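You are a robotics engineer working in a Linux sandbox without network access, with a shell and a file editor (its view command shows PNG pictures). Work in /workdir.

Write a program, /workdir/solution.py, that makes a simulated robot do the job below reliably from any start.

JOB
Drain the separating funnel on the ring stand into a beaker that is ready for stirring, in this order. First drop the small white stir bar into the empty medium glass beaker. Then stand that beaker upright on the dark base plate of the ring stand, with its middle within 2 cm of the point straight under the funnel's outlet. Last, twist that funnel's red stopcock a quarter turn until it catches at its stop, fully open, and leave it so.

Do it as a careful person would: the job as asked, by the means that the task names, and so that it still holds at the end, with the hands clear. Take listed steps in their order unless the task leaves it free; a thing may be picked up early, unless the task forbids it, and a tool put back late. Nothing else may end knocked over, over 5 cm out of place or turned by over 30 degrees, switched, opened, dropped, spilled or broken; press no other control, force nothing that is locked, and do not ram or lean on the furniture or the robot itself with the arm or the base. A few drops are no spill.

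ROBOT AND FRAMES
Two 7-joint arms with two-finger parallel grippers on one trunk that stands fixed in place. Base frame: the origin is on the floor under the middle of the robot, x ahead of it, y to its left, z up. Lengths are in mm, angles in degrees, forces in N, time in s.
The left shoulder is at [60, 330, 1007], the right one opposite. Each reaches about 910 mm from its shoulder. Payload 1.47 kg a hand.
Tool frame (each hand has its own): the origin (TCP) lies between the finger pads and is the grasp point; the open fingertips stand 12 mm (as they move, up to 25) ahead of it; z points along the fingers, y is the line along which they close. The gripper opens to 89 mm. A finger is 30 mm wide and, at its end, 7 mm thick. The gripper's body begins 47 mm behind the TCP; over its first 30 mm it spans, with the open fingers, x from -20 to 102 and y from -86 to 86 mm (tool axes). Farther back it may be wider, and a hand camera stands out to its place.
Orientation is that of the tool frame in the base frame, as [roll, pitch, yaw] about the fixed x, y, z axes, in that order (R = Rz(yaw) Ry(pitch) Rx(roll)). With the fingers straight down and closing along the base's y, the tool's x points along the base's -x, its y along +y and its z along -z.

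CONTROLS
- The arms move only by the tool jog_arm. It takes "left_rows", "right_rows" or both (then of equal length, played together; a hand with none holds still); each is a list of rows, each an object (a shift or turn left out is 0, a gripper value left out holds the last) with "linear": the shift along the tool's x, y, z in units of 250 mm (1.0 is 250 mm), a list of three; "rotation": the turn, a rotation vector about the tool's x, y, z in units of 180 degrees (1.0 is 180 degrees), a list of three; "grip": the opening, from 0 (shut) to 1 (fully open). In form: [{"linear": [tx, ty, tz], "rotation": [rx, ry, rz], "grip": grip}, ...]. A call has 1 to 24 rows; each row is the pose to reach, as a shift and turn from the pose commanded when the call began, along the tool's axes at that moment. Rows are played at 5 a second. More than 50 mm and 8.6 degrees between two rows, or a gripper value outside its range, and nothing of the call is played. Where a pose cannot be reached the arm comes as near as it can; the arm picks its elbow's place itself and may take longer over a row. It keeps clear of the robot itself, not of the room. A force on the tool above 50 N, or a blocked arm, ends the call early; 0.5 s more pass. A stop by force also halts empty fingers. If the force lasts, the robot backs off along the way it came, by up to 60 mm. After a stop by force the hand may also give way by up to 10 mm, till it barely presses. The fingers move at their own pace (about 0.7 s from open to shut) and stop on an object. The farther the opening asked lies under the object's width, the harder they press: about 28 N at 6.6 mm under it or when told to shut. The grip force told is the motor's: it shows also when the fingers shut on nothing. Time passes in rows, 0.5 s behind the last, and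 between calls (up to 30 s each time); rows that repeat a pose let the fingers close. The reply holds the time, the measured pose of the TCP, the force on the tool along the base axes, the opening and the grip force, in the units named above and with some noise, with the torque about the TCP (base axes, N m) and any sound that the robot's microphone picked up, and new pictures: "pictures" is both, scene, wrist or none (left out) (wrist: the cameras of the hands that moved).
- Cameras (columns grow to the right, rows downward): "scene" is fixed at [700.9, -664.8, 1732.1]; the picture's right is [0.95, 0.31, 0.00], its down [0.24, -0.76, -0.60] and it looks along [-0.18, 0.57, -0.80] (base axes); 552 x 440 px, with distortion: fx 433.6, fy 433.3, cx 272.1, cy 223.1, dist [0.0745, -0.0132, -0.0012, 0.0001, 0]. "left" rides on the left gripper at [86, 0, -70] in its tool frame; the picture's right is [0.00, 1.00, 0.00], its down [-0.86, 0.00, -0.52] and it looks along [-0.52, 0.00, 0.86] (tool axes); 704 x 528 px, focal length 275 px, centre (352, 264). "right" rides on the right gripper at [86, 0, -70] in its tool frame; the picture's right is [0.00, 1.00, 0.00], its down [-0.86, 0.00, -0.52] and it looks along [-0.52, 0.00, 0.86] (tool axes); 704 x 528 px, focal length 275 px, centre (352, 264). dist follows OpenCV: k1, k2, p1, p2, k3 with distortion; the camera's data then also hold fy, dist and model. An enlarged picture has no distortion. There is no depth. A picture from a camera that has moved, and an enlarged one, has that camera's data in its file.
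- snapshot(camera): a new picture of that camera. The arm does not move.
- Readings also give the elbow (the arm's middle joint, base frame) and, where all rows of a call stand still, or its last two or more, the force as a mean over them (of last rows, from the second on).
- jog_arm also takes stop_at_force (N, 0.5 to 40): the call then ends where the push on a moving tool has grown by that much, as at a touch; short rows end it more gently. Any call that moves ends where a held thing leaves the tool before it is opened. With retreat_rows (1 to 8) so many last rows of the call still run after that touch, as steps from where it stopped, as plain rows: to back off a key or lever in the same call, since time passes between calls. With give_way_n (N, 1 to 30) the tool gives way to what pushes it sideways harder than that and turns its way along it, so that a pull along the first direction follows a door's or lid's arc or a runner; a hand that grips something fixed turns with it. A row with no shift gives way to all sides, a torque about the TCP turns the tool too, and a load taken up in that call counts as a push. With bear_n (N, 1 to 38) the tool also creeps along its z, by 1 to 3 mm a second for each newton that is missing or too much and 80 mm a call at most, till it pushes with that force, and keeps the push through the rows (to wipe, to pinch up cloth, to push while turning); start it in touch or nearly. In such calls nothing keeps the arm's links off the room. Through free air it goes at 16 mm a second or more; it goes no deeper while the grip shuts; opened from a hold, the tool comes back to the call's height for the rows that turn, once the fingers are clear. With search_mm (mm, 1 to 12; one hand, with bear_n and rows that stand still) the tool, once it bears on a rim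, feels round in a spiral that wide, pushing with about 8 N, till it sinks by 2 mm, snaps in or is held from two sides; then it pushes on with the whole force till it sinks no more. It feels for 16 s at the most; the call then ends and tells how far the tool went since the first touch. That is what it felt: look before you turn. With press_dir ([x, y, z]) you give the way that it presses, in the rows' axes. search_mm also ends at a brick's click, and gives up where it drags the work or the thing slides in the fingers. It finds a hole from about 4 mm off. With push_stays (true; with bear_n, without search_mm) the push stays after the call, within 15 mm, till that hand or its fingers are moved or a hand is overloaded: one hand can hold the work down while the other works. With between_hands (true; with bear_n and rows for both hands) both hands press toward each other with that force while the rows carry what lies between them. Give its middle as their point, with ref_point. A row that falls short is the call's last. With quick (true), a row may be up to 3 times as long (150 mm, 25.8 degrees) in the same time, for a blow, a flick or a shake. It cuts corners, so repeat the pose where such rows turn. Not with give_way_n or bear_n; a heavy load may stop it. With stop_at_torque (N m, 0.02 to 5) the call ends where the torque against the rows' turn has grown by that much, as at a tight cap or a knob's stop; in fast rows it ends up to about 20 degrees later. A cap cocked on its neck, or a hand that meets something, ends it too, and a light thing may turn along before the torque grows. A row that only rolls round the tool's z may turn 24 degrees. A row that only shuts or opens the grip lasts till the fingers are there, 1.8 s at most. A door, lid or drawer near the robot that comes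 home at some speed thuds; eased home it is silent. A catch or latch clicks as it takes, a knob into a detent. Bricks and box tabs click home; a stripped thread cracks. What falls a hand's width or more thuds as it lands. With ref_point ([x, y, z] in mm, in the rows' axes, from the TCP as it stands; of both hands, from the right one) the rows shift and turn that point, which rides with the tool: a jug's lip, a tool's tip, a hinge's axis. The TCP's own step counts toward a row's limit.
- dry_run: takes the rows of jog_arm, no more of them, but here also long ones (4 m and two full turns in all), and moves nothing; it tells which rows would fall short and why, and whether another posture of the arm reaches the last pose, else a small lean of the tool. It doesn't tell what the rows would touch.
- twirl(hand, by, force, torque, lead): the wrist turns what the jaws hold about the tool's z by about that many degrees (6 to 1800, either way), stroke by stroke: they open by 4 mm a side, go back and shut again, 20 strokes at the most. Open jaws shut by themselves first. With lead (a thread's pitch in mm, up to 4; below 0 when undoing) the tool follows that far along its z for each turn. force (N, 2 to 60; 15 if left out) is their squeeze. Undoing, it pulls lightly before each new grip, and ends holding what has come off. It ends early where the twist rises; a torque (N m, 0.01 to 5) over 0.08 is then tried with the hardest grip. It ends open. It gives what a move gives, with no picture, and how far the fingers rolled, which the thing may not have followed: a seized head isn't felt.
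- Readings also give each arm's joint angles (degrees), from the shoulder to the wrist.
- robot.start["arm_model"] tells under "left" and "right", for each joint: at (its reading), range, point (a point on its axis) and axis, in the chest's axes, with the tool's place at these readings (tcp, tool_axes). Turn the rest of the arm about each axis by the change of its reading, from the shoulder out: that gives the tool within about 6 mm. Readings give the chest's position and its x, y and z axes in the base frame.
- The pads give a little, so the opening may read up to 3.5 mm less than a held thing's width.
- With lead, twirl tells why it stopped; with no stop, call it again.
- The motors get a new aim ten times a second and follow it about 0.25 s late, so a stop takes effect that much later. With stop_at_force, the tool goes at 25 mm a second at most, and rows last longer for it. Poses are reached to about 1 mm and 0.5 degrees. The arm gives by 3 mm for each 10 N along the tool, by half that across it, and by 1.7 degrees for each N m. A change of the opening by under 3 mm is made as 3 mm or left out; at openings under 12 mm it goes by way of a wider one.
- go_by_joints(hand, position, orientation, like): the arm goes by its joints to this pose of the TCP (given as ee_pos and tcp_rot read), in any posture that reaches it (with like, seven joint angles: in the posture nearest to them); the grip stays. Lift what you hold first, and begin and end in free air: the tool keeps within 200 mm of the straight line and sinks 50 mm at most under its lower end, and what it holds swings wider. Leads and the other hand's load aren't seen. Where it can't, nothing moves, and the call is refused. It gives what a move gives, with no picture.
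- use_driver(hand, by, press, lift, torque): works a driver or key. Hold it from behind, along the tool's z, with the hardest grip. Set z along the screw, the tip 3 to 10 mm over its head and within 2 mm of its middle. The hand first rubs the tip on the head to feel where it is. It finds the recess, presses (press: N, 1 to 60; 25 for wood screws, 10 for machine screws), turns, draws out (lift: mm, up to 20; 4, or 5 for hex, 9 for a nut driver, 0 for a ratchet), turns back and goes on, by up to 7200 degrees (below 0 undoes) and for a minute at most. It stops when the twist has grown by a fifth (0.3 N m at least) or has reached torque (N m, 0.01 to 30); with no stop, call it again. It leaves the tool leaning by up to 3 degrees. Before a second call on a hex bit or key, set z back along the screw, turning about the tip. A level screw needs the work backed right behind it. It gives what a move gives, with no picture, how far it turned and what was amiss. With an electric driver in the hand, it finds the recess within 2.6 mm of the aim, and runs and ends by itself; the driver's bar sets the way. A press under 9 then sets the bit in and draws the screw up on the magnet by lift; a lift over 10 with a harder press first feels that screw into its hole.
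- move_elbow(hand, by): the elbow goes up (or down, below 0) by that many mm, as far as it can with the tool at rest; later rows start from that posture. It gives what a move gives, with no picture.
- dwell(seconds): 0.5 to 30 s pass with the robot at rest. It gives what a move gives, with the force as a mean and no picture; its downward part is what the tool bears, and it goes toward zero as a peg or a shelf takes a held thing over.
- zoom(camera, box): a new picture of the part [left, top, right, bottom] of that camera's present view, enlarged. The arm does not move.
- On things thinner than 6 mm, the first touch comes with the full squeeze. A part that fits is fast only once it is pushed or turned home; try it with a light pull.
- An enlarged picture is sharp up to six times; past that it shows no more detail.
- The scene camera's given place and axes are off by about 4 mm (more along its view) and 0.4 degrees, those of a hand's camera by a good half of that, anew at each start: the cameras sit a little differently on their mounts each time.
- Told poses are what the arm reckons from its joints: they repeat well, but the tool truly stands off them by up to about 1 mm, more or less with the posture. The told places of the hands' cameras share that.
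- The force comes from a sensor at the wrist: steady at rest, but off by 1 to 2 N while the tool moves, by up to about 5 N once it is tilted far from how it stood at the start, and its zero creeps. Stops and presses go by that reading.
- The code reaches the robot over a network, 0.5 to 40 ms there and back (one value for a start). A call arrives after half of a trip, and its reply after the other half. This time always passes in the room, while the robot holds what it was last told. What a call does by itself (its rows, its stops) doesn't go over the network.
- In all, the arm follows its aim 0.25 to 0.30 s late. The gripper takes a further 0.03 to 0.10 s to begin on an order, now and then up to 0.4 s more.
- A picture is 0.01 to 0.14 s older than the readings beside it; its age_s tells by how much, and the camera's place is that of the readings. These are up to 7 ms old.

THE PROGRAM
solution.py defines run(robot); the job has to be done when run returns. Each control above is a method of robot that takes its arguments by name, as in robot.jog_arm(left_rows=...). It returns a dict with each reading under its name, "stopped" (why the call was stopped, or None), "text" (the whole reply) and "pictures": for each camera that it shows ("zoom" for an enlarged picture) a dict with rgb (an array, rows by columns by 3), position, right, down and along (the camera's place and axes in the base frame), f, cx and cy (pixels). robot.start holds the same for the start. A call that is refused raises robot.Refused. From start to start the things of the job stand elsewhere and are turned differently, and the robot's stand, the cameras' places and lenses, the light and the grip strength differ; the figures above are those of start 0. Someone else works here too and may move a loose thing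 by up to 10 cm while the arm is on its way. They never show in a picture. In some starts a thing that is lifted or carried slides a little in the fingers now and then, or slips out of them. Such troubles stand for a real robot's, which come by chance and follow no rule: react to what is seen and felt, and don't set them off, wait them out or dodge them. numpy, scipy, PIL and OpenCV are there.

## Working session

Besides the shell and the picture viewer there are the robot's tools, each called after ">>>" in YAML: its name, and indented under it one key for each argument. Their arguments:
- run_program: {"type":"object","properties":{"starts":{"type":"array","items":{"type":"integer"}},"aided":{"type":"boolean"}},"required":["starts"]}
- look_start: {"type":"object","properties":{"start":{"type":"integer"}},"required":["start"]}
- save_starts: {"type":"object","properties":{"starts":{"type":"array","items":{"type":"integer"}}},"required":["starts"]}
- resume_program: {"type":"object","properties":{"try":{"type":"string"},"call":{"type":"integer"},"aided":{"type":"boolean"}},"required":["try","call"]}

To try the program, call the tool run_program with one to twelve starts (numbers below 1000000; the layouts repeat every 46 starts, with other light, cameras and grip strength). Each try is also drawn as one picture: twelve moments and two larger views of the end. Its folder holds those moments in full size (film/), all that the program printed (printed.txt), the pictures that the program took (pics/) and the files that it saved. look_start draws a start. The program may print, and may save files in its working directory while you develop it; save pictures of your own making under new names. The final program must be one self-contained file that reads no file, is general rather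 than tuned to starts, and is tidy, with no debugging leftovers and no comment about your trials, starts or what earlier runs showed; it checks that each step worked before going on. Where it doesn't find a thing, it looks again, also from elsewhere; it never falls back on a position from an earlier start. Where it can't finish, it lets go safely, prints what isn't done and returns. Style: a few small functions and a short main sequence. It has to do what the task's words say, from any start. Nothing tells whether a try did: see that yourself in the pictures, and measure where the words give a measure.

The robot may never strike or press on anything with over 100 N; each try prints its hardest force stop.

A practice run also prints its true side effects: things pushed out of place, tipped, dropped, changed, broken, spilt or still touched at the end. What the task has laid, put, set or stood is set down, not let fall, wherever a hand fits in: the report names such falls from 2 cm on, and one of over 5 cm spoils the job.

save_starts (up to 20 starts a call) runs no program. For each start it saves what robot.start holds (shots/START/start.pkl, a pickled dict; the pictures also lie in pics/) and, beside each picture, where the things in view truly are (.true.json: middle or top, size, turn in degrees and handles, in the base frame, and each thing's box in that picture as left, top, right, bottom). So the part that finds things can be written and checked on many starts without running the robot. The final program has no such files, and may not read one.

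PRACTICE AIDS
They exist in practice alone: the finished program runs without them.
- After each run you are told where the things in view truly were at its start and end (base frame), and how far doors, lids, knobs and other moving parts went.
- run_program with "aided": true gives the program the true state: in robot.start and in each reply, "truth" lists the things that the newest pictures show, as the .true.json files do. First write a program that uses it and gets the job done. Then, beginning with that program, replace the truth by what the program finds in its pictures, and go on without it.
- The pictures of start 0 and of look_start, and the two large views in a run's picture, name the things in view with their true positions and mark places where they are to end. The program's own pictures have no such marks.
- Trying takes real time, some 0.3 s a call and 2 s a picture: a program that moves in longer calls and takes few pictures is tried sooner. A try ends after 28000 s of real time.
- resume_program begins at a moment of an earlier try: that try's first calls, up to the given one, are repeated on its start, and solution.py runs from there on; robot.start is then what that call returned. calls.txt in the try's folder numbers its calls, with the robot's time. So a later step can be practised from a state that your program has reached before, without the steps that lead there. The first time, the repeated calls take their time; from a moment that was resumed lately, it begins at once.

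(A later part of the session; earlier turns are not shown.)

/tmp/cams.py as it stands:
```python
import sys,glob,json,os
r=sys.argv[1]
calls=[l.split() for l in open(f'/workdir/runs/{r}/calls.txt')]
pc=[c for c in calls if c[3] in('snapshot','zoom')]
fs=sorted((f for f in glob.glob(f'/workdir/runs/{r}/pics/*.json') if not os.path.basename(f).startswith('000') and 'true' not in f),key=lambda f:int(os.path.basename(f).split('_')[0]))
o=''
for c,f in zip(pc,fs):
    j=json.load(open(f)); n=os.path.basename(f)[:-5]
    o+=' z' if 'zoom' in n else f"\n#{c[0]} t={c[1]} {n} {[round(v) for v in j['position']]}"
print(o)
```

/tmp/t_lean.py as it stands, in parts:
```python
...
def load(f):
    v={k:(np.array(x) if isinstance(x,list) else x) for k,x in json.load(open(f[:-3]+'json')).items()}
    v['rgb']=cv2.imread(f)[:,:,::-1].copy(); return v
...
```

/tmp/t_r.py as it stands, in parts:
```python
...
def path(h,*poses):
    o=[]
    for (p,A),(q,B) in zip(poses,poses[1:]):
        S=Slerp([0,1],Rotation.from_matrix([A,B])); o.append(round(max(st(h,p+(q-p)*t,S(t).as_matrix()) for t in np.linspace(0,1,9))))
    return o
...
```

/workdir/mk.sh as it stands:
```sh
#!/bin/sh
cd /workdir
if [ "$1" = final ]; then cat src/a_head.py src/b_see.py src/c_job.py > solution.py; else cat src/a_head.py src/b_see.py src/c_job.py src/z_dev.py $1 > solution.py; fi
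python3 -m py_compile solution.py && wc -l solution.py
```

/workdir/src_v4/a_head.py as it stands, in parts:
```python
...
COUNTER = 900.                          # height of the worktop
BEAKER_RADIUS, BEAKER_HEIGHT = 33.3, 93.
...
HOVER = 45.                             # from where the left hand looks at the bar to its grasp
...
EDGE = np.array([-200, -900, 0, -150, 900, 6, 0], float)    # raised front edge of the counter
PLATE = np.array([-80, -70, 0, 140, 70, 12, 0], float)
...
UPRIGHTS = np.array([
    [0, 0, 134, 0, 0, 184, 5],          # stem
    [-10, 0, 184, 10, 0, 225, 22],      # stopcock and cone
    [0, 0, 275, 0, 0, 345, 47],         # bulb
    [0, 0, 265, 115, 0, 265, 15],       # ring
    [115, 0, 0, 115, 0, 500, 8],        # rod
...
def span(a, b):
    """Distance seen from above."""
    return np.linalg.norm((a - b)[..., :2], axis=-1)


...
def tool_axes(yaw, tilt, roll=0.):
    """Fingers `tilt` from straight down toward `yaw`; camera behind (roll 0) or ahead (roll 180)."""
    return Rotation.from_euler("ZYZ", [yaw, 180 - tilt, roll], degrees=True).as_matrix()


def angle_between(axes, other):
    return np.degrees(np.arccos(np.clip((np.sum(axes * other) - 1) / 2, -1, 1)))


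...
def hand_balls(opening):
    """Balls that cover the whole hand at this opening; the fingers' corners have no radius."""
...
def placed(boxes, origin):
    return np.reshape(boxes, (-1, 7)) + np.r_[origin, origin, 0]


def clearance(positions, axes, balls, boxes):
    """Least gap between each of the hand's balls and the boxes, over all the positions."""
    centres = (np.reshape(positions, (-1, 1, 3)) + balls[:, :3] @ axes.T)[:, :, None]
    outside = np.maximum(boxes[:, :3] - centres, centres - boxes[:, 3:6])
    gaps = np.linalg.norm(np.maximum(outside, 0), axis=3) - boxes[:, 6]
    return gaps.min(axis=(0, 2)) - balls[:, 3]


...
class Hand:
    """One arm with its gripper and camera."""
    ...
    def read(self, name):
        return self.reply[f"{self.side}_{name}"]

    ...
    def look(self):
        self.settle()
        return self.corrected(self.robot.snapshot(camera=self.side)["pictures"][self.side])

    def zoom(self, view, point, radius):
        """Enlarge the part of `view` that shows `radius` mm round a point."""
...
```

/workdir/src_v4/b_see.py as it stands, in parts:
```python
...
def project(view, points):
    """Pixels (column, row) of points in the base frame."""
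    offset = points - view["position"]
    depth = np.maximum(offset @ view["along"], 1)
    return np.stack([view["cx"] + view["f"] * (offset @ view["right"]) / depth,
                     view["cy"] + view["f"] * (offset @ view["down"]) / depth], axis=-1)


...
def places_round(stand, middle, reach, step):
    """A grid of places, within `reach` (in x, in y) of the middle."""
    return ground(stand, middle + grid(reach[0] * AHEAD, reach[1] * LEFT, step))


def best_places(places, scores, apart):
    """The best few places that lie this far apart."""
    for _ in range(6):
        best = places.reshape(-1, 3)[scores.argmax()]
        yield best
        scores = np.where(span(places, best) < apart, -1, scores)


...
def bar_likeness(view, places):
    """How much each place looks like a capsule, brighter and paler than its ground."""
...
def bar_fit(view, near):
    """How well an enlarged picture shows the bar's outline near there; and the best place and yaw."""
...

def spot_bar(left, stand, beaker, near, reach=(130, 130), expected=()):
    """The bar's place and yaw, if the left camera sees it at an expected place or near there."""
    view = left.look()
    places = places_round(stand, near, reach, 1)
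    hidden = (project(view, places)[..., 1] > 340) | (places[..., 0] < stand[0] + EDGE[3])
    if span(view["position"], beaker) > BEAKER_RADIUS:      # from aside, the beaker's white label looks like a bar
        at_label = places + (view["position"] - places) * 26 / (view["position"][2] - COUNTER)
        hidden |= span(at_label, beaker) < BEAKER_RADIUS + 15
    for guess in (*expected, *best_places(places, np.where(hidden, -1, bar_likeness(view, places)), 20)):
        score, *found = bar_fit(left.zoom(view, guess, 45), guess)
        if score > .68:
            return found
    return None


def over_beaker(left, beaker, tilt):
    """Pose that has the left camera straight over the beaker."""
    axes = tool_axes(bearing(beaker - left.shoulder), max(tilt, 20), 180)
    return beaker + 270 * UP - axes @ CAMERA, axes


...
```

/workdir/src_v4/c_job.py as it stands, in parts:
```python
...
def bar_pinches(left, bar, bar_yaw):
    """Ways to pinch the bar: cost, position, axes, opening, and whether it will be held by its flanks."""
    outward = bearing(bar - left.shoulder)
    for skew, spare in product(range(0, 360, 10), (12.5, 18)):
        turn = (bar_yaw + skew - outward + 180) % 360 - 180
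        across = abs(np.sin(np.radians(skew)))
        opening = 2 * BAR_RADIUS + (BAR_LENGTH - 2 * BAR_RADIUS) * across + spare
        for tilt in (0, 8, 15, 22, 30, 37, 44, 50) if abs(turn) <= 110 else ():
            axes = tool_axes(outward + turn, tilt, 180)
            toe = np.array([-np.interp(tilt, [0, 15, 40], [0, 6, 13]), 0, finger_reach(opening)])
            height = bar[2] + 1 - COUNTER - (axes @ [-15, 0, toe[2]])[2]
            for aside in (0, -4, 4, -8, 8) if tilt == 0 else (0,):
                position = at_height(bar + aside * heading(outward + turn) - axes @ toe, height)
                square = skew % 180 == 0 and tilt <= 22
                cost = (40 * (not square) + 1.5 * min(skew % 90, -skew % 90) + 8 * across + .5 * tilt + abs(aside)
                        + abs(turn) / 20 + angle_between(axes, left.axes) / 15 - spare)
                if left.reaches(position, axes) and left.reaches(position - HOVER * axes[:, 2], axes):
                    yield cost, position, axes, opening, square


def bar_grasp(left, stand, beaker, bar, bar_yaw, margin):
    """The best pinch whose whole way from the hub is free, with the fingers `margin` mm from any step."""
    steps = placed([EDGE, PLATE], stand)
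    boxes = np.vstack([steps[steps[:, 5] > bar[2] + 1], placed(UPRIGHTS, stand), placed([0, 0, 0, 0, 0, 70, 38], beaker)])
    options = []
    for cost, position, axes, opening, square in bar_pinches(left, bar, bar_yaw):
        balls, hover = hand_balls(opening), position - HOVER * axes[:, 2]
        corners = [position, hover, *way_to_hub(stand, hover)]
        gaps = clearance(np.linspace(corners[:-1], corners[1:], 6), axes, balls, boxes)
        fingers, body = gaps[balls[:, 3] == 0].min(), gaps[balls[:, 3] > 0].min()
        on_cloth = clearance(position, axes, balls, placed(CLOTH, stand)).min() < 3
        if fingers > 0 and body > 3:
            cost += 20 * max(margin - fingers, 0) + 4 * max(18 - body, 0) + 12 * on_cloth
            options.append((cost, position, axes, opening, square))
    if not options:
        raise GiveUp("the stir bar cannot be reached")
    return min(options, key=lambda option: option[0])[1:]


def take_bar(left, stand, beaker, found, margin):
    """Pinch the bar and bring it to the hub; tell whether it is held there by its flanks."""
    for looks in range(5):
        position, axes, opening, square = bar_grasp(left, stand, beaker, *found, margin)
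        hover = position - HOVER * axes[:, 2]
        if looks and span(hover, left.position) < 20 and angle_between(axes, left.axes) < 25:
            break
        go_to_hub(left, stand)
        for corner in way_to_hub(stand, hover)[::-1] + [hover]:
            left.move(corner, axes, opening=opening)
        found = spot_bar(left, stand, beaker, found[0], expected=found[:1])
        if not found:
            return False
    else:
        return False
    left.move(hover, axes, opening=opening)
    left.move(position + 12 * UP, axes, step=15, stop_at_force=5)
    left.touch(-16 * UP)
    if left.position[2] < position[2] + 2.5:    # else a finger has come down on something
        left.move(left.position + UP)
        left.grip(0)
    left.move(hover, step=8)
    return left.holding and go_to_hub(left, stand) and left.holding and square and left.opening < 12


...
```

```bash
cd /workdir && python3 - <<'EOF'
p='src/b_see.py'; s=open(p).read()
old=s[s.index('def spot_bar('):s.index('def over_beaker(')]
new='''def spot_bar(left, stand, beaker, near, reach=(130, 130), expected=False):
    """The bar's place and yaw, if the left camera sees it near there; less will do where it is expected."""
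    view = left.look()
    places = places_round(stand, near, reach, 1)
    hidden = (project(view, places)[..., 1] > 340) | (places[..., 0] < stand[0] + EDGE[3])
    if span(view["position"], beaker) > BEAKER_RADIUS:      # from aside, the beaker's white label looks like a bar
        at_label = places + (view["position"] - places) * 26 / (view["position"][2] - COUNTER)
        hidden |= span(at_label, beaker) < BEAKER_RADIUS + 15
    guesses = best_places(places, np.where(hidden, -1, bar_likeness(view, places)), 20)
    for guess in (near, *guesses) if expected else guesses:
        score, place, yaw = bar_fit(left.zoom(view, guess, 45), guess)
        if score > (.5 if expected and span(place, near) < 9 else .68):
            return place, yaw
    return None


'''
s=s.replace(old,new); open(p,'w').write(s)
p='src/c_job.py'; s=open(p).read()
s=s.replace("expected=found[:1])","expected=True)")
s=s.replace('''    steps = placed([EDGE, PLATE], stand)
    boxes = np.vstack([steps[steps[:, 5] > bar[2] + 1], placed(UPRIGHTS, stand), placed([0, 0, 0, 0, 0, 70, 38], beaker)])
''','''    steps, glass = placed([EDGE, PLATE], stand), placed([0, 0, 0, 0, 0, 70, 38], beaker)
    boxes = np.vstack([steps[steps[:, 5] > bar[2] + 1], placed(UPRIGHTS, stand), glass])
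''')
open(p,'w').write(s)
EOF
for s in 154 155 156 157 160; do echo == $s; python3 /tmp/cams.py 029_start$s | awk '{printf "%s %s%s%s%s %s; ", $1, substr($3,5,1), $4,$5,$6, NF-6}'; echo; done
```

```text
== 154
  -6; #4 r[292,-131,1269] 2; #9 r[464,20,1193] 1; #13 r[545,19,999] 1; #17 r[544,104,1084] 1; #24 r[478,-216,1174] 1; #31 l[600,185,1236] 1; #35 r[488,-173,1062] 1; #39 r[524,-178,1014] 1; #51 r[440,-111,1062] 1; #62 l[845,151,1065] 1; #81 r[479,-214,1174] 1; #88 l[601,185,1236] 1; #97 l[711,121,1039] 1; #113 l[687,-140,1126] 1; #121 l[640,-104,1169] 0; #126 r[439,-111,1062] 1; #130 r[476,-110,1014] 1; #142 r[539,-6,1074] 1; #146 r[462,18,1193] 1; #150 r[542,21,999] 1; #154 r[542,104,1084] 1; #157 r[542,104,1085] 1; #160 r[542,104,1085] 1; #171 r[538,19,1172] 1; 
== 155
  -6; #4 r[291,-130,1269] 1; #8 r[507,69,1193] 1; #12 r[587,68,999] 1; #16 r[588,154,1084] 1; #23 r[526,-164,1173] 12; #40 r[526,-25,1175] 1; #47 l[649,234,1235] 1; #51 r[633,-66,1060] 1; #55 r[669,-68,1013] 1; #67 r[488,-68,1061] 1; #78 l[877,205,1069] 1; #97 r[527,-165,1173] 1; #104 l[651,233,1236] 1; #113 l[667,126,1040] 1; #129 l[735,-85,1129] 1; #137 l[694,-58,1169] 0; #142 r[488,-70,1062] 1; #146 r[526,-65,1013] 1; #158 r[588,41,1074] 1; #162 r[509,68,1193] 1; #166 r[589,70,999] 1; #170 r[588,155,1085] 1; #173 r[588,155,1084] 1; #176 r[588,155,1084] 1; #187 r[586,70,1171] 1; 
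== 156
  -6; #4 r[291,-130,1269] 2; #9 r[457,17,1193] 1; #13 r[536,17,998] 1; #17 r[536,102,1085] 1; #24 r[476,-213,1174] 1; #31 l[598,186,1236] 1; #35 r[446,-270,1062] 1; #39 r[478,-283,1014] 1; #51 r[437,-108,1065] 1; #62 l[732,144,1067] 1; #78 l[685,-138,1127] 1; #86 l[639,-107,1168] 0; #91 r[436,-106,1061] 1; #95 r[473,-107,1013] 1; #107 r[537,-4,1081] 1; #111 r[525,-7,1073] 1; #115 r[559,-2,1025] 1; #125 r[537,-5,1074] 1; #129 r[459,22,1193] 1; #133 r[540,21,999] 1; #137 r[539,107,1083] 1; #140 r[539,107,1083] 1; #143 r[539,107,1083] 1; #154 r[536,20,1171] 1; 
== 157
  -6; #4 r[292,-131,1269] 2; #9 r[466,20,1193] 1; #13 r[544,21,999] 1; #17 r[545,105,1084] 1; #24 r[478,-215,1175] 3; #33 l[600,184,1235] 1; #37 r[580,-129,1061] 1; #41 r[619,-132,1014] 1; #53 r[439,-109,1061] 1; #64 l[674,160,1061] 1; #80 l[689,-140,1126] 1; #88 l[642,-105,1168] 0; #93 r[440,-108,1060] 1; #97 r[476,-109,1014] 1; #109 r[539,-6,1075] 1; #113 r[460,19,1193] 1; #117 r[542,19,999] 1; #121 r[541,105,1084] 1; #124 r[541,105,1084] 1; #127 r[541,105,1084] 1; #138 r[537,20,1171] 1; 
== 160
  -6; #4 r[291,-130,1269] 2; #9 r[498,17,1194] 1; #13 r[579,18,998] 1; #17 r[578,102,1085] 1; #24 r[526,-213,1174] 1; #31 l[650,184,1236] 1; #35 r[494,-222,1060] 1; #39 r[533,-234,1014] 1; #51 r[487,-103,1061] 1; #62 l[711,334,1060] 1; #81 r[526,-214,1174] 1; #88 l[650,184,1235] 1; #97 l[663,76,1039] 1; #113 l[720,-132,1135] 1; #121 l[688,-104,1169] 0; #126 r[483,-106,1061] 1; #130 r[525,-103,1013] 1; #142 r[586,1,1078] 1; #146 r[509,20,1194] 1; #150 r[588,20,999] 1; #154 r[589,106,1084] 1; #157 r[589,106,1084] 1; #160 r[589,106,1084] 1; #171 r[586,20,1171] 1; 
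```

```bash
cd /workdir && ./mk.sh final && md5sum solution.py && awk 'length>120{print FNR": "length}' solution.py; python3 /tmp/cams.py 029_start156 | sed -n 15,21p; sed -n 97,108p runs/029_start156/calls.txt; python3 -c "
import cv2,numpy as np,glob
r='runs/029_start156/pics/'
fs=sorted(glob.glob(r+'*.png'))
import json
sel=[f for f in fs if 'right' in f and 125<int(f.split('/')[-1][:3])<160]
print(sel)
a=[cv2.imread(sel[0]),cv2.imread(fs[fs.index(sel[0])+1]),cv2.imread(sel[3]),cv2.imread(fs[fs.index(sel[3])+1])]
a=[cv2.resize(x,(528,396)) for x in a]
cv2.imwrite('/tmp/m.png',np.vstack([np.hstack(a[:2]),np.hstack(a[2:])]))"
```

```text
837 solution.py
a6c18eb2688d62399d7976ca5c8d0772  solution.py
#95 t=130.9 116_right [473, -107, 1013] z
#107 t=153.8 130_right [537, -4, 1081] z
#111 t=156.4 135_right [525, -7, 1073] z
#115 t=159.2 139_right [559, -2, 1025] z
#125 t=175.4 151_right [537, -5, 1074] z
#129 t=178.8 155_right [459, 22, 1193] z
#133 t=181.9 159_right [540, 21, 999] z
97 135.8 s jog_arm
98 137.5 s jog_arm
99 139.3 s jog_arm
100 140.2 s jog_arm
101 141.2 s jog_arm
102 148.0 s jog_arm
103 149.4 s jog_arm
104 150.4 s jog_arm
105 152.8 s jog_arm
106 153.8 s dwell
107 153.8 s snapshot
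108 154.0 s zoom
['runs/029_start156/pics/130_right.png', 'runs/029_start156/pics/135_right.png', 'runs/029_start156/pics/139_right.png', 'runs/029_start156/pics/151_right.png', 'runs/029_start156/pics/155_right.png', 'runs/029_start156/pics/159_right.png']
```

View /tmp/m.png

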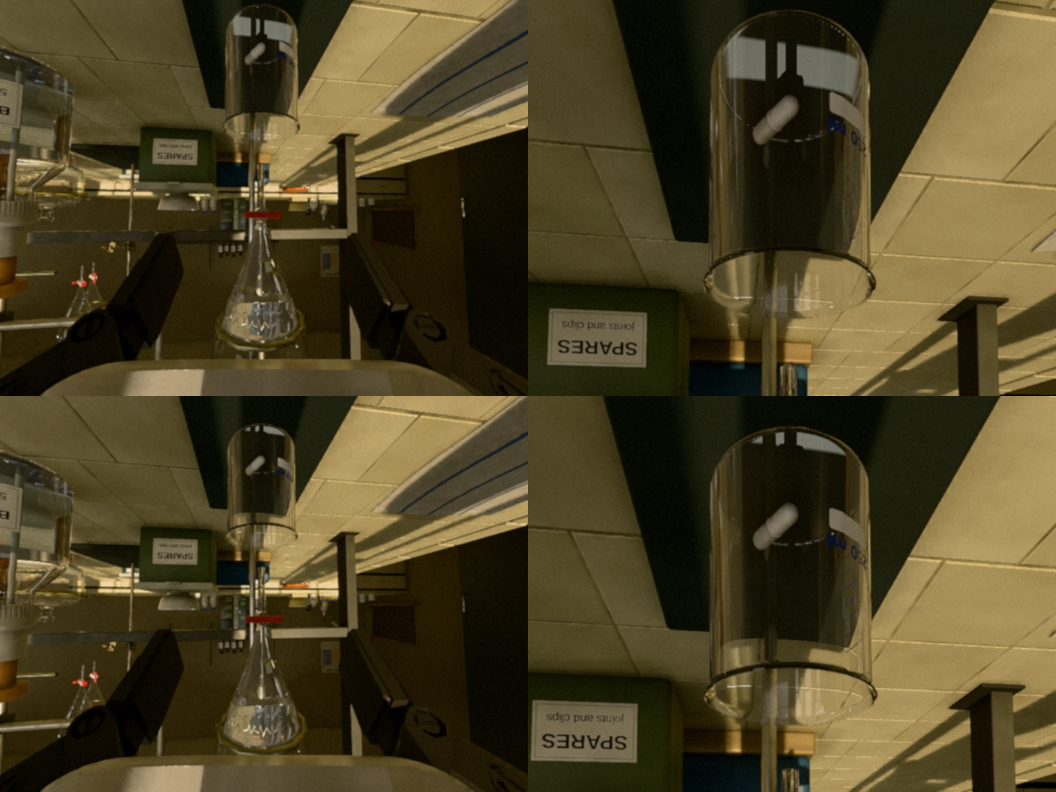

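>>> run_program:
  starts: [162,163,164,165,166,167,168,169,170,171,172,173]

```text
start 162: the program ran to its end; ended at 182 s after 137 calls; force stops 0; side effects: none; picture: runs/030_start162/film.png
truly, at the start (base frame, mm): magnetic stir bar middle [818.0, 204.0, 904.0], turned 161.0 degrees; medium glass beaker middle [624.0, -335.0, 947.0], turned 27.0 degrees; ring stand base top [740.0, 20.0, 912.0], turned -90.0 degrees; ring stand stopcock middle [734.0, 20.0, 1084.0], turned to 0.0 degrees (shut 0.0, open 90.0)
truly, at the end (base frame, mm): magnetic stir bar middle [748.0, 17.0, 920.0], turned 150.0 degrees; medium glass beaker middle [742.0, 21.0, 959.0], turned 54.0 degrees; ring stand base top [740.0, 20.0, 912.0], turned -90.0 degrees; ring stand stopcock middle [734.0, 20.0, 1085.0], turned to 90.0 degrees (shut 0.0, open 90.0); separating funnel middle [740.0, 20.0, 1163.0], turned 0.0 degrees; ring stand middle [770.0, 20.0, 1150.0], turned -90.0 degrees; glass cloth middle [752.0, 348.0, 901.0], its own corners [[621.0, 465.0, 903.0], [633.0, 226.0, 901.0], [875.0, 236.0, 902.0], [863.0, 475.0, 901.0]], 100% lying open; dispenser head middle [789.0, -280.0, 1022.0], turned -90.0 degrees; dispenser piston middle [830.0, -280.0, 1166.0], slid to -0.0 (shut 0.0, open 30.0); dye bottle middle [830.0, -280.0, 992.0], turned -90.0 degrees
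truly, parts that move: ring stand stopcock turns from 0 (shut) to 90 (open) degrees: 0 at the start, 0 to 90 on the way, 90 at the end; dispenser piston slides from 0 (shut) to 30 (open) mm: -0 at the start, -0 to -0 on the way, -0 at the end

start 163: the program ran to its end; ended at 187 s after 144 calls; force stops 0; side effects: none; picture: runs/030_start163/film.png
truly, at the start (base frame, mm): magnetic stir bar middle [653.0, 72.0, 904.0], turned 146.0 degrees; medium glass beaker middle [773.0, -184.0, 947.0], turned 155.0 degrees; ring stand base top [740.0, -30.0, 912.0], turned -90.0 degrees; ring stand stopcock middle [734.0, -30.0, 1084.0], turned to 0.0 degrees (shut 0.0, open 90.0); separating funnel middle [740.0, -30.0, 1161.0], turned 0.0 degrees
truly, at the end (base frame, mm): magnetic stir bar middle [761.0, -40.0, 920.0], turned -116.0 degrees; medium glass beaker middle [742.0, -32.0, 959.0], turned 169.0 degrees; ring stand base top [740.0, -30.0, 912.0], turned -90.0 degrees; ring stand stopcock middle [734.0, -30.0, 1085.0], turned to 90.0 degrees (shut 0.0, open 90.0); separating funnel middle [740.0, -30.0, 1163.0], turned 0.0 degrees; ring stand middle [770.0, -30.0, 1150.0], turned -90.0 degrees; glass cloth middle [752.0, 298.0, 901.0], its own corners [[621.0, 415.0, 903.0], [633.0, 176.0, 901.0], [875.0, 186.0, 902.0], [863.0, 425.0, 901.0]], 100% lying open; dispenser head middle [790.0, -330.0, 1022.0], turned -90.0 degrees; dispenser piston middle [830.0, -330.0, 1166.0], slid to -0.0 (shut 0.0, open 30.0); dye bottle middle [830.0, -330.0, 992.0], turned -90.0 degrees
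truly, parts that move: ring stand stopcock turns from 0 (shut) to 90 (open) degrees: 0 at the start, 0 to 90 on the way, 90 at the end; dispenser piston slides from 0 (shut) to 30 (open) mm: -0 at the start, -0 to -0 on the way, -0 at the end

start 164: the program ran to its end; ended at 206 s after 150 calls; force stops 0; side effects: none; picture: runs/030_start164/film.png
truly, at the start (base frame, mm): magnetic stir bar middle [881.0, 204.0, 904.0], turned 45.0 degrees; medium glass beaker middle [627.0, -76.0, 947.0], turned 87.0 degrees; ring stand base top [740.0, 70.0, 912.0], turned -90.0 degrees; ring stand stopcock middle [734.0, 70.0, 1084.0], turned to 0.0 degrees (shut 0.0, open 90.0); separating funnel middle [740.0, 70.0, 1161.0], turned 0.0 degrees
truly, at the end (base frame, mm): magnetic stir bar middle [745.0, 64.0, 920.0], turned -25.0 degrees; medium glass beaker middle [740.0, 70.0, 959.0], turned 94.0 degrees; ring stand base top [740.0, 70.0, 912.0], turned -90.0 degrees; ring stand stopcock middle [734.0, 70.0, 1085.0], turned to 90.0 degrees (shut 0.0, open 90.0); separating funnel middle [740.0, 70.0, 1163.0], turned 0.0 degrees; ring stand middle [770.0, 70.0, 1150.0], turned -90.0 degrees; glass cloth middle [752.0, 398.0, 901.0], its own corners [[621.0, 515.0, 903.0], [633.0, 276.0, 901.0], [875.0, 286.0, 902.0], [863.0, 525.0, 901.0]], 100% lying open; dispenser head middle [790.0, -230.0, 1022.0], turned -90.0 degrees; dispenser piston middle [830.0, -230.0, 1166.0], slid to -0.0 (shut 0.0, open 30.0); dye bottle middle [830.0, -230.0, 992.0], turned -90.0 degrees
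truly, parts that move: ring stand stopcock turns from 0 (shut) to 90 (open) degrees: 0 at the start, 0 to 90 on the way, 90 at the end; dispenser piston slides from 0 (shut) to 30 (open) mm: -0 at the start, -0 to -0 on the way, -0 at the end

start 165: the program ran to its end; ended at 244 s after 179 calls; force stops 0; side effects: none; picture: runs/030_start165/film.png
truly, at the start (base frame, mm): magnetic stir bar middle [809.0, 133.0, 904.0], turned 87.0 degrees; medium glass beaker middle [771.0, -136.0, 947.0], turned -113.0 degrees; ring stand base top [740.0, 20.0, 912.0], turned -90.0 degrees; ring stand stopcock middle [734.0, 20.0, 1084.0], turned to 0.0 degrees (shut 0.0, open 90.0); separating funnel middle [740.0, 20.0, 1161.0], turned 0.0 degrees
truly, at the end (base frame, mm): magnetic stir bar middle [753.0, 19.0, 920.0], turned 150.0 degrees; medium glass beaker middle [744.0, 20.0, 959.0], turned -98.0 degrees; ring stand base top [740.0, 20.0, 912.0], turned -90.0 degrees; ring stand stopcock middle [734.0, 20.0, 1085.0], turned to 90.0 degrees (shut 0.0, open 90.0); separating funnel middle [740.0, 20.0, 1163.0], turned 0.0 degrees; ring stand middle [770.0, 20.0, 1150.0], turned -90.0 degrees; glass cloth middle [752.0, 348.0, 901.0], its own corners [[621.0, 465.0, 903.0], [633.0, 226.0, 901.0], [875.0, 236.0, 902.0], [863.0, 475.0, 901.0]], 100% lying open; dispenser head middle [789.0, -280.0, 1022.0], turned -90.0 degrees; dispenser piston middle [830.0, -280.0, 1166.0], slid to -0.0 (shut 0.0, open 30.0); dye bottle middle [830.0, -280.0, 992.0], turned -90.0 degrees
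truly, parts that move: ring stand stopcock turns from 0 (shut) to 90 (open) degrees: 0 at the start, 0 to 90 on the way, 90 at the end; dispenser piston slides from 0 (shut) to 30 (open) mm: -0 at the start, -0 to -0 on the way, -0 at the end

start 166: the program ran to its end; ended at 198 s after 146 calls; force stops 0; side effects: none; picture: runs/030_start166/film.png
truly, at the start (base frame, mm): magnetic stir bar middle [606.0, 361.0, 904.0], turned 126.0 degrees; medium glass beaker middle [743.0, -133.0, 947.0], turned -93.0 degrees; ring stand base top [740.0, 20.0, 912.0], turned -90.0 degrees; ring stand stopcock middle [734.0, 20.0, 1084.0], turned to 0.0 degrees (shut 0.0, open 90.0); separating funnel middle [740.0, 20.0, 1161.0], turned 0.0 degrees
truly, at the end (base frame, mm): magnetic stir bar middle [735.0, 25.0, 920.0], turned 144.0 degrees; medium glass beaker middle [742.0, 19.0, 959.0], turned -82.0 degrees; ring stand base top [740.0, 20.0, 912.0], turned -90.0 degrees; ring stand stopcock middle [734.0, 20.0, 1085.0], turned to 90.0 degrees (shut 0.0, open 90.0); separating funnel middle [740.0, 20.0, 1163.0], turned 0.0 degrees; ring stand middle [770.0, 20.0, 1150.0], turned -90.0 degrees; glass cloth middle [752.0, 348.0, 901.0], its own corners [[621.0, 465.0, 903.0], [633.0, 226.0, 901.0], [875.0, 236.0, 902.0], [863.0, 475.0, 901.0]], 100% lying open; dispenser head middle [790.0, -280.0, 1022.0], turned -90.0 degrees; dispenser piston middle [830.0, -280.0, 1166.0], slid to -0.0 (shut 0.0, open 30.0); dye bottle middle [830.0, -280.0, 992.0], turned -90.0 degrees
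truly, parts that move: ring stand stopcock turns from 0 (shut) to 90 (open) degrees: 0 at the start, 0 to 90 on the way, 90 at the end; dispenser piston slides from 0 (shut) to 30 (open) mm: -0 at the start, -0 to -0 on the way, -0 at the end

start 167: the program ran to its end; ended at 318 s after 244 calls; force stops 0; side effects: none; picture: runs/030_start167/film.png
truly, at the start (base frame, mm): magnetic stir bar middle [607.0, 389.0, 904.0], turned -31.0 degrees; medium glass beaker middle [627.0, -128.0, 947.0], turned 10.0 degrees; ring stand base top [740.0, 70.0, 912.0], turned -90.0 degrees; ring stand stopcock middle [734.0, 70.0, 1084.0], turned to 0.0 degrees (shut 0.0, open 90.0); separating funnel middle [740.0, 70.0, 1161.0], turned 0.0 degrees
truly, at the end (base frame, mm): magnetic stir bar middle [749.0, 67.0, 920.0], turned -30.0 degrees; medium glass beaker middle [740.0, 69.0, 959.0], turned 19.0 degrees; ring stand base top [740.0, 70.0, 912.0], turned -90.0 degrees; ring stand stopcock middle [734.0, 70.0, 1085.0], turned to 90.0 degrees (shut 0.0, open 90.0); separating funnel middle [740.0, 70.0, 1163.0], turned 0.0 degrees; ring stand middle [770.0, 70.0, 1150.0], turned -90.0 degrees; glass cloth middle [752.0, 398.0, 901.0], its own corners [[621.0, 515.0, 903.0], [633.0, 276.0, 901.0], [875.0, 286.0, 902.0], [863.0, 525.0, 901.0]], 100% lying open; dispenser head middle [790.0, -230.0, 1022.0], turned -90.0 degrees; dispenser piston middle [830.0, -230.0, 1166.0], slid to -0.0 (shut 0.0, open 30.0); dye bottle middle [830.0, -230.0, 992.0], turned -90.0 degrees
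truly, parts that move: ring stand stopcock turns from 0 (shut) to 90 (open) degrees: 0 at the start, 0 to 90 on the way, 90 at the end; dispenser piston slides from 0 (shut) to 30 (open) mm: -0 at the start, -0 to -0 on the way, -0 at the end

start 168: the program ran to its end; ended at 191 s after 144 calls; force stops 0; side effects: none; picture: runs/030_start168/film.png
truly, at the start (base frame, mm): magnetic stir bar middle [575.0, 52.0, 904.0], turned 109.0 degrees; medium glass beaker middle [696.0, -196.0, 947.0], turned -161.0 degrees; ring stand base top [690.0, -30.0, 912.0], turned -90.0 degrees; ring stand stopcock middle [684.0, -30.0, 1084.0], turned to 0.0 degrees (shut 0.0, open 90.0); separating funnel middle [690.0, -30.0, 1161.0], turned 0.0 degrees
truly, at the end (base frame, mm): magnetic stir bar middle [696.0, -33.0, 920.0], turned 149.0 degrees; medium glass beaker middle [684.0, -31.0, 959.0], turned -145.0 degrees; ring stand base top [690.0, -30.0, 912.0], turned -90.0 degrees; ring stand stopcock middle [684.0, -30.0, 1085.0], turned to 90.0 degrees (shut 0.0, open 90.0); separating funnel middle [690.0, -30.0, 1163.0], turned 0.0 degrees; ring stand middle [720.0, -30.0, 1150.0], turned -90.0 degrees; glass cloth middle [702.0, 298.0, 901.0], its own corners [[571.0, 415.0, 903.0], [583.0, 176.0, 901.0], [825.0, 186.0, 902.0], [813.0, 425.0, 901.0]], 100% lying open; dispenser head middle [740.0, -330.0, 1022.0], turned -90.0 degrees; dispenser piston middle [780.0, -330.0, 1166.0], slid to -0.0 (shut 0.0, open 30.0); dye bottle middle [780.0, -330.0, 992.0], turned -90.0 degrees
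truly, parts that move: ring stand stopcock turns from 0 (shut) to 90 (open) degrees: 0 at the start, 0 to 90 on the way, 90 at the end; dispenser piston slides from 0 (shut) to 30 (open) mm: -0 at the start, -0 to -0 on the way, -0 at the end

start 169: the program ran to its end; ended at 261 s after 195 calls; force stops 0; side effects: none; picture: runs/030_start169/film.png
truly, at the start (base frame, mm): magnetic stir bar middle [631.0, -66.0, 904.0], turned 53.0 degrees; medium glass beaker middle [777.0, -136.0, 947.0], turned -101.0 degrees; ring stand base top [740.0, 20.0, 912.0], turned -90.0 degrees; ring stand stopcock middle [734.0, 20.0, 1084.0], turned to 0.0 degrees (shut 0.0, open 90.0)
truly, at the end (base frame, mm): magnetic stir bar middle [744.0, 14.0, 920.0], turned 154.0 degrees; medium glass beaker middle [736.0, 20.0, 959.0], turned -85.0 degrees; ring stand base top [740.0, 20.0, 912.0], turned -90.0 degrees; ring stand stopcock middle [734.0, 20.0, 1085.0], turned to 90.0 degrees (shut 0.0, open 90.0); separating funnel middle [740.0, 20.0, 1163.0], turned 0.0 degrees; ring stand middle [770.0, 20.0, 1150.0], turned -90.0 degrees; glass cloth middle [752.0, 348.0, 901.0], its own corners [[621.0, 465.0, 903.0], [633.0, 226.0, 901.0], [875.0, 236.0, 902.0], [863.0, 475.0, 901.0]], 100% lying open; dispenser head middle [790.0, -280.0, 1022.0], turned -90.0 degrees; dispenser piston middle [830.0, -280.0, 1166.0], slid to -0.0 (shut 0.0, open 30.0); dye bottle middle [830.0, -280.0, 992.0], turned -90.0 degrees
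truly, parts that move: ring stand stopcock turns from 0 (shut) to 90 (open) degrees: 0 at the start, 0 to 90 on the way, 90 at the end; dispenser piston slides from 0 (shut) to 30 (open) mm: -0 at the start, -0 to -0 on the way, -0 at the end

start 170: the program ran to its end; ended at 186 s after 136 calls; force stops 0; side effects: none; picture: runs/030_start170/film.png
truly, at the start (base frame, mm): magnetic stir bar middle [696.0, 103.0, 904.0], turned 108.0 degrees; medium glass beaker middle [637.0, -335.0, 947.0], turned -104.0 degrees; ring stand base top [740.0, -30.0, 912.0], turned -90.0 degrees; ring stand stopcock middle [734.0, -30.0, 1084.0], turned to 0.0 degrees (shut 0.0, open 90.0); separating funnel middle [740.0, -30.0, 1161.0], turned 0.0 degrees
truly, at the end (base frame, mm): magnetic stir bar middle [732.0, -32.0, 920.0], turned 129.0 degrees; medium glass beaker middle [738.0, -31.0, 959.0], turned -80.0 degrees; ring stand base top [740.0, -30.0, 912.0], turned -90.0 degrees; ring stand stopcock middle [734.0, -30.0, 1085.0], turned to 90.0 degrees (shut 0.0, open 90.0); separating funnel middle [740.0, -30.0, 1163.0], turned 0.0 degrees; ring stand middle [770.0, -30.0, 1150.0], turned -90.0 degrees; glass cloth middle [752.0, 298.0, 901.0], its own corners [[621.0, 415.0, 903.0], [633.0, 176.0, 901.0], [875.0, 186.0, 902.0], [863.0, 425.0, 901.0]], 100% lying open; dispenser head middle [789.0, -330.0, 1022.0], turned -90.0 degrees; dispenser piston middle [830.0, -330.0, 1166.0], slid to -0.0 (shut 0.0, open 30.0); dye bottle middle [830.0, -330.0, 992.0], turned -90.0 degrees
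truly, parts that move: ring stand stopcock turns from 0 (shut) to 90 (open) degrees: 0 at the start, 0 to 90 on the way, 90 at the end; dispenser piston slides from 0 (shut) to 30 (open) mm: -0 at the start, -0 to -0 on the way, -0 at the end

start 171: the program ran to its end; ended at 206 s after 155 calls; force stops 0; side effects: none; picture: runs/030_start171/film.png
truly, at the start (base frame, mm): magnetic stir bar middle [624.0, 183.0, 904.0], turned 61.0 degrees; medium glass beaker middle [675.0, -231.0, 947.0], turned 87.0 degrees; ring stand base top [740.0, 20.0, 912.0], turned -90.0 degrees; ring stand stopcock middle [734.0, 20.0, 1084.0], turned to 0.0 degrees (shut 0.0, open 90.0); separating funnel middle [740.0, 20.0, 1161.0], turned 0.0 degrees
truly, at the end (base frame, mm): magnetic stir bar middle [746.0, 8.0, 920.0], turned -72.0 degrees; medium glass beaker middle [742.0, 21.0, 959.0], turned 111.0 degrees; ring stand base top [740.0, 20.0, 912.0], turned -90.0 degrees; ring stand stopcock middle [734.0, 20.0, 1085.0], turned to 90.0 degrees (shut 0.0, open 90.0); separating funnel middle [740.0, 20.0, 1163.0], turned 0.0 degrees; ring stand middle [770.0, 20.0, 1150.0], turned -90.0 degrees; glass cloth middle [752.0, 348.0, 901.0], its own corners [[621.0, 465.0, 903.0], [633.0, 226.0, 901.0], [875.0, 236.0, 902.0], [863.0, 475.0, 901.0]], 100% lying open; dispenser head middle [789.0, -280.0, 1022.0], turned -90.0 degrees; dispenser piston middle [830.0, -280.0, 1166.0], slid to -0.0 (shut 0.0, open 30.0); dye bottle middle [830.0, -280.0, 992.0], turned -90.0 degrees
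truly, parts that move: ring stand stopcock turns from 0 (shut) to 90 (open) degrees: 0 at the start, 0 to 90 on the way, 90 at the end; dispenser piston slides from 0 (shut) to 30 (open) mm: -0 at the start, -0 to -0 on the way, -0 at the end

start 172: the program ran to its end; ended at 264 s after 208 calls; force stops 0; side effects: none; picture: runs/030_start172/film.png
truly, at the start (base frame, mm): magnetic stir bar middle [556.0, 199.0, 904.0], turned -67.0 degrees; medium glass beaker middle [599.0, -203.0, 947.0], turned 13.0 degrees; ring stand base top [690.0, 20.0, 912.0], turned -90.0 degrees; ring stand stopcock middle [684.0, 20.0, 1084.0], turned to 0.0 degrees (shut 0.0, open 90.0); separating funnel middle [690.0, 20.0, 1161.0], turned 0.0 degrees; ring stand middle [720.0, 20.0, 1150.0], turned -90.0 degrees
truly, at the end (base frame, mm): magnetic stir bar middle [695.0, 14.0, 920.0], turned -28.0 degrees; medium glass beaker middle [690.0, 20.0, 959.0], turned 27.0 degrees; ring stand base top [690.0, 20.0, 912.0], turned -90.0 degrees; ring stand stopcock middle [684.0, 20.0, 1085.0], turned to 90.0 degrees (shut 0.0, open 90.0); separating funnel middle [690.0, 20.0, 1163.0], turned 0.0 degrees; ring stand middle [720.0, 20.0, 1150.0], turned -90.0 degrees; glass cloth middle [702.0, 348.0, 901.0], its own corners [[571.0, 465.0, 903.0], [583.0, 226.0, 901.0], [825.0, 236.0, 902.0], [813.0, 475.0, 901.0]], 100% lying open; dispenser head middle [739.0, -280.0, 1022.0], turned -90.0 degrees; dispenser piston middle [780.0, -280.0, 1166.0], slid to -0.0 (shut 0.0, open 30.0); dye bottle middle [780.0, -280.0, 992.0], turned -90.0 degrees
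truly, parts that move: ring stand stopcock turns from 0 (shut) to 90 (open) degrees: 0 at the start, 0 to 90 on the way, 90 at the end; dispenser piston slides from 0 (shut) to 30 (open) mm: -0 at the start, -0 to -0 on the way, -0 at the end

start 173: the program ran to its end; ended at 184 s after 136 calls; force stops 0; side effects: none; picture: runs/030_start173/film.png
truly, at the start (base frame, mm): magnetic stir bar middle [735.0, 156.0, 904.0], turned 137.0 degrees; medium glass beaker middle [625.0, -349.0, 947.0], turned 0.0 degrees; ring stand base top [690.0, 20.0, 912.0], turned -90.0 degrees; ring stand stopcock middle [684.0, 20.0, 1084.0], turned to 0.0 degrees (shut 0.0, open 90.0)
truly, at the end (base frame, mm): magnetic stir bar middle [676.0, 13.0, 920.0], turned -74.0 degrees; medium glass beaker middle [693.0, 20.0, 959.0], turned 25.0 degrees; ring stand base top [690.0, 20.0, 912.0], turned -90.0 degrees; ring stand stopcock middle [684.0, 20.0, 1085.0], turned to 90.0 degrees (shut 0.0, open 90.0); separating funnel middle [690.0, 20.0, 1163.0], turned 0.0 degrees; ring stand middle [720.0, 20.0, 1150.0], turned -90.0 degrees; glass cloth middle [702.0, 348.0, 901.0], its own corners [[571.0, 465.0, 903.0], [583.0, 226.0, 901.0], [825.0, 236.0, 902.0], [813.0, 475.0, 901.0]], 100% lying open; dispenser head middle [740.0, -280.0, 1022.0], turned -90.0 degrees; dispenser piston middle [780.0, -280.0, 1166.0], slid to -0.0 (shut 0.0, open 30.0); dye bottle middle [780.0, -280.0, 992.0], turned -90.0 degrees
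truly, parts that move: ring stand stopcock turns from 0 (shut) to 90 (open) degrees: 0 at the start, 0 to 90 on the way, 90 at the end; dispenser piston slides from 0 (shut) to 30 (open) mm: -0 at the start, -0 to -0 on the way, -0 at the end
```

```bash
cd /workdir && for s in 166 167 169 171 172; do echo == $s; cat runs/030_start$s/printed.txt; python3 /tmp/cams.py 030_start$s | awk 'NF{printf "%s %s%s%s%s %s; ", $1, substr($3,5,1), $4,$5,$6, NF-6}'; echo; done
```

```text
== 166
#4 r[291,-132,1268] 2; #9 r[460,19,1194] 1; #13 r[540,19,998] 1; #17 r[540,104,1083] 1; #24 r[476,-216,1174] 1; #31 l[599,185,1235] 1; #35 r[540,-119,1061] 1; #39 r[574,-122,1013] 1; #51 r[436,-110,1062] 1; #62 l[658,366,1060] 1; #71 l[628,334,1068] 1; #87 l[686,-139,1126] 1; #95 l[643,-104,1168] 0; #100 r[436,-110,1061] 1; #104 r[473,-109,1013] 1; #116 r[538,-8,1073] 1; #120 r[460,18,1194] 1; #124 r[539,19,999] 1; #128 r[539,104,1083] 1; #131 r[539,104,1083] 1; #134 r[539,104,1083] 1; #145 r[536,18,1170] 1; 
== 167
#4 r[291,-132,1268] 1; #8 r[460,65,1194] 1; #12 r[540,66,998] 1; #16 r[539,151,1084] 1; #23 r[475,-166,1174] 1; #30 l[600,233,1235] 1; #39 l[656,388,1060] 1; #48 l[635,372,1068] 1; #59 r[476,-167,1175] 1; #66 l[599,234,1235] 1; #75 l[617,388,1071] 1; #84 l[698,385,1039] 1; #93 l[617,389,1071] 1; #102 l[698,384,1039] 1; #111 l[618,390,1071] 1; #118 r[474,-165,1174] 1; #125 l[601,234,1236] 1; #134 l[698,387,1038] 1; #153 r[476,-167,1175] 1; #160 l[599,234,1236] 1; #169 l[716,195,1041] 1; #185 l[672,-164,1126] 1; #193 l[626,-126,1168] 0; #198 r[422,-127,1062] 1; #202 r[456,-128,1014] 1; #214 r[539,32,1073] 1; #218 r[459,67,1194] 1; #222 r[536,69,999] 1; #226 r[539,154,1084] 1; #229 r[539,154,1084] 1; #232 r[539,154,1084] 1; #243 r[535,68,1169] 1; 
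== 169
#4 r[292,-130,1269] 2; #9 r[467,22,1193] 1; #13 r[547,24,998] 1; #17 r[546,109,1084] 1; #24 r[477,-214,1173] 2; #32 l[598,185,1235] 1; #36 r[577,-119,1062] 1; #40 r[611,-120,1013] 1; #52 r[440,-171,1062] 1; #63 l[655,-88,1066] 1; #82 r[477,-214,1174] 1; #89 l[598,186,1236] 1; #93 r[441,-169,1060] 1; #97 r[476,-173,1013] 1; #109 r[438,-108,1062] 1; #120 l[612,74,1039] 1; #136 l[690,-138,1127] 1; #144 l[638,-106,1168] 0; #149 r[440,-107,1060] 1; #153 r[475,-107,1014] 1; #165 r[539,-4,1081] 1; #169 r[460,20,1193] 1; #173 r[540,21,999] 1; #177 r[539,106,1084] 1; #180 r[539,106,1084] 1; #183 r[539,106,1084] 1; #194 r[536,20,1171] 1; 
== 171
#4 r[291,-131,1268] 1; #8 r[461,18,1193] 1; #12 r[538,19,999] 1; #16 r[539,104,1083] 1; #23 r[475,-216,1174] 1; #30 l[600,183,1235] 1; #34 r[475,-194,1061] 1; #38 r[507,-200,1014] 1; #49 r[476,-216,1173] 1; #53 r[477,-259,1062] 1; #57 r[508,-270,1014] 1; #69 r[437,-110,1060] 1; #80 l[666,256,1040] 1; #96 l[688,-141,1126] 1; #104 l[646,-106,1169] 0; #109 r[437,-109,1061] 1; #113 r[473,-110,1013] 1; #125 r[537,-5,1074] 1; #129 r[459,19,1194] 1; #133 r[538,19,999] 1; #137 r[538,105,1084] 1; #140 r[538,105,1084] 1; #143 r[538,105,1084] 1; #154 r[535,19,1171] 1; 
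== 172
#4 r[291,-131,1268] 1; #8 r[418,19,1193] 1; #12 r[498,20,999] 1; #16 r[498,105,1084] 1; #23 r[427,-215,1174] 1; #30 l[552,184,1236] 1; #39 l[650,216,1039] 1; #48 l[576,166,1068] 1; #57 l[607,194,1059] 1; #66 l[651,218,1037] 1; #75 l[577,165,1068] 1; #82 r[427,-214,1174] 1; #89 l[551,183,1236] 1; #98 l[612,199,1061] 1; #117 r[427,-216,1174] 1; #124 l[550,184,1236] 1; #133 l[595,71,1041] 1; #149 l[633,-238,1131] 1; #157 l[598,-209,1169] 0; #162 r[396,-178,1061] 1; #166 r[434,-184,1013] 1; #178 r[490,-14,1073] 1; #182 r[410,21,1194] 1; #186 r[492,19,998] 1; #190 r[490,105,1084] 1; #193 r[490,105,1084] 1; #196 r[490,105,1084] 1; #207 r[486,19,1171] 1; 
```

```bash
cd /workdir && cat > /tmp/t_flip.py <<'EOF'
import sys,time,pickle; sys.path.insert(0,'/workdir')
src=open('/workdir/src/a_head.py').read()+open('/workdir/src/b_see.py').read()+open('/workdir/src/c_job.py').read()
src=src.replace("angle_between(axes, left.axes) / 15","angle_between(axes, left.axes) * STICK[0]")
STICK=[1/15]; exec(src)
class R: pass
r=R(); r.start=pickle.load(open('/workdir/shots/0/start.pkl','rb')); L=Hand(r,'left')
def put(p,a): L.reply=dict(L.reply,left_ee_pos=list(p),left_tcp_rot=Rotation.from_matrix(a).as_euler('xyz',degrees=True))
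rng=np.random.default_rng(int(sys.argv[1])); st=np.array([740.,20,900]); bk=st+[-98,-125,0]
out={}
t0=time.time()
while time.time()-t0<480:
    bar=st+[rng.uniform(-140,-125),rng.uniform(-40,340),0]; yaw=rng.uniform(0,180)
    if bar[0]-st[0]-11.1*abs(np.cos(np.radians(yaw)))-3.9<-150: continue
    mount=rng.normal(0,1.7,3); far=rng.normal(0,2,2); seed=rng.integers(1e9)
    for name in ('now','margin','stick'):
        g=np.random.default_rng(seed); put(st+[-170,170,230],tool_axes(-10,35,180)); found=(bar+np.r_[far,0],round(yaw/3)*3); n=9; res=None
        try:
          for looks in range(5):
            STICK[0]=(2 if name=='stick' and looks>1 else 1/15)
            position,axes,opening,square=bar_grasp(L,st,bk,*found,4+(3 if name=='margin' and looks>1 else 0))
            hover=position-HOVER*axes[:,2]
            if looks and span(hover,L.position)<20 and angle_between(axes,L.axes)<25: n=looks; break
            put(hover,axes); e=axes@mount; view=axes@np.array([-.52,0,.86]); e=e-view*e[2]/view[2]
            found=(bar+e+np.r_[g.normal(0,.4,2),0],round((yaw+g.normal(0,1))/3)*3)
        except GiveUp: n=-1
        gap=np.nan
        if 0<n<9:
            balls=hand_balls(opening); p=position+(bar-found[0])*0
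            gap=clearance([p],axes,balls,placed([EDGE,PLATE],st))[balls[:,3]==0].min()
        out.setdefault(name,[]).append((n,gap,square))
pickle.dump(out,open(f'/tmp/flip{sys.argv[1]}.pkl','wb'))
EOF
export OMP_NUM_THREADS=1; (python3 /tmp/t_flip.py 0 & python3 /tmp/t_flip.py 1; wait); python3 -c "
import pickle,numpy as np,collections
a,b=[pickle.load(open(f'/tmp/flip{i}.pkl','rb')) for i in (0,1)]
for k in a:
    x=np.array(a[k]+b[k],float); print(k,len(x),sorted(collections.Counter(x[:,0].astype(int).tolist()).items()),'gap pct',np.nanpercentile(x[:,1],[0,2,10,50]).round(1),'square',x[:,2].mean().round(2))
"
```

```text
now 366 [(1, 295), (2, 57), (3, 4), (4, 2), (9, 8)] gap pct [0.1 0.6 2.2 4.7] square 0.6
margin 366 [(1, 295), (2, 38), (3, 26), (4, 2), (9, 5)] gap pct [0.1 1.1 3.1 5.1] square 0.54
stick 366 [(1, 295), (2, 69), (3, 2)] gap pct [0.1 0.6 2.1 4.7] square 0.6
```

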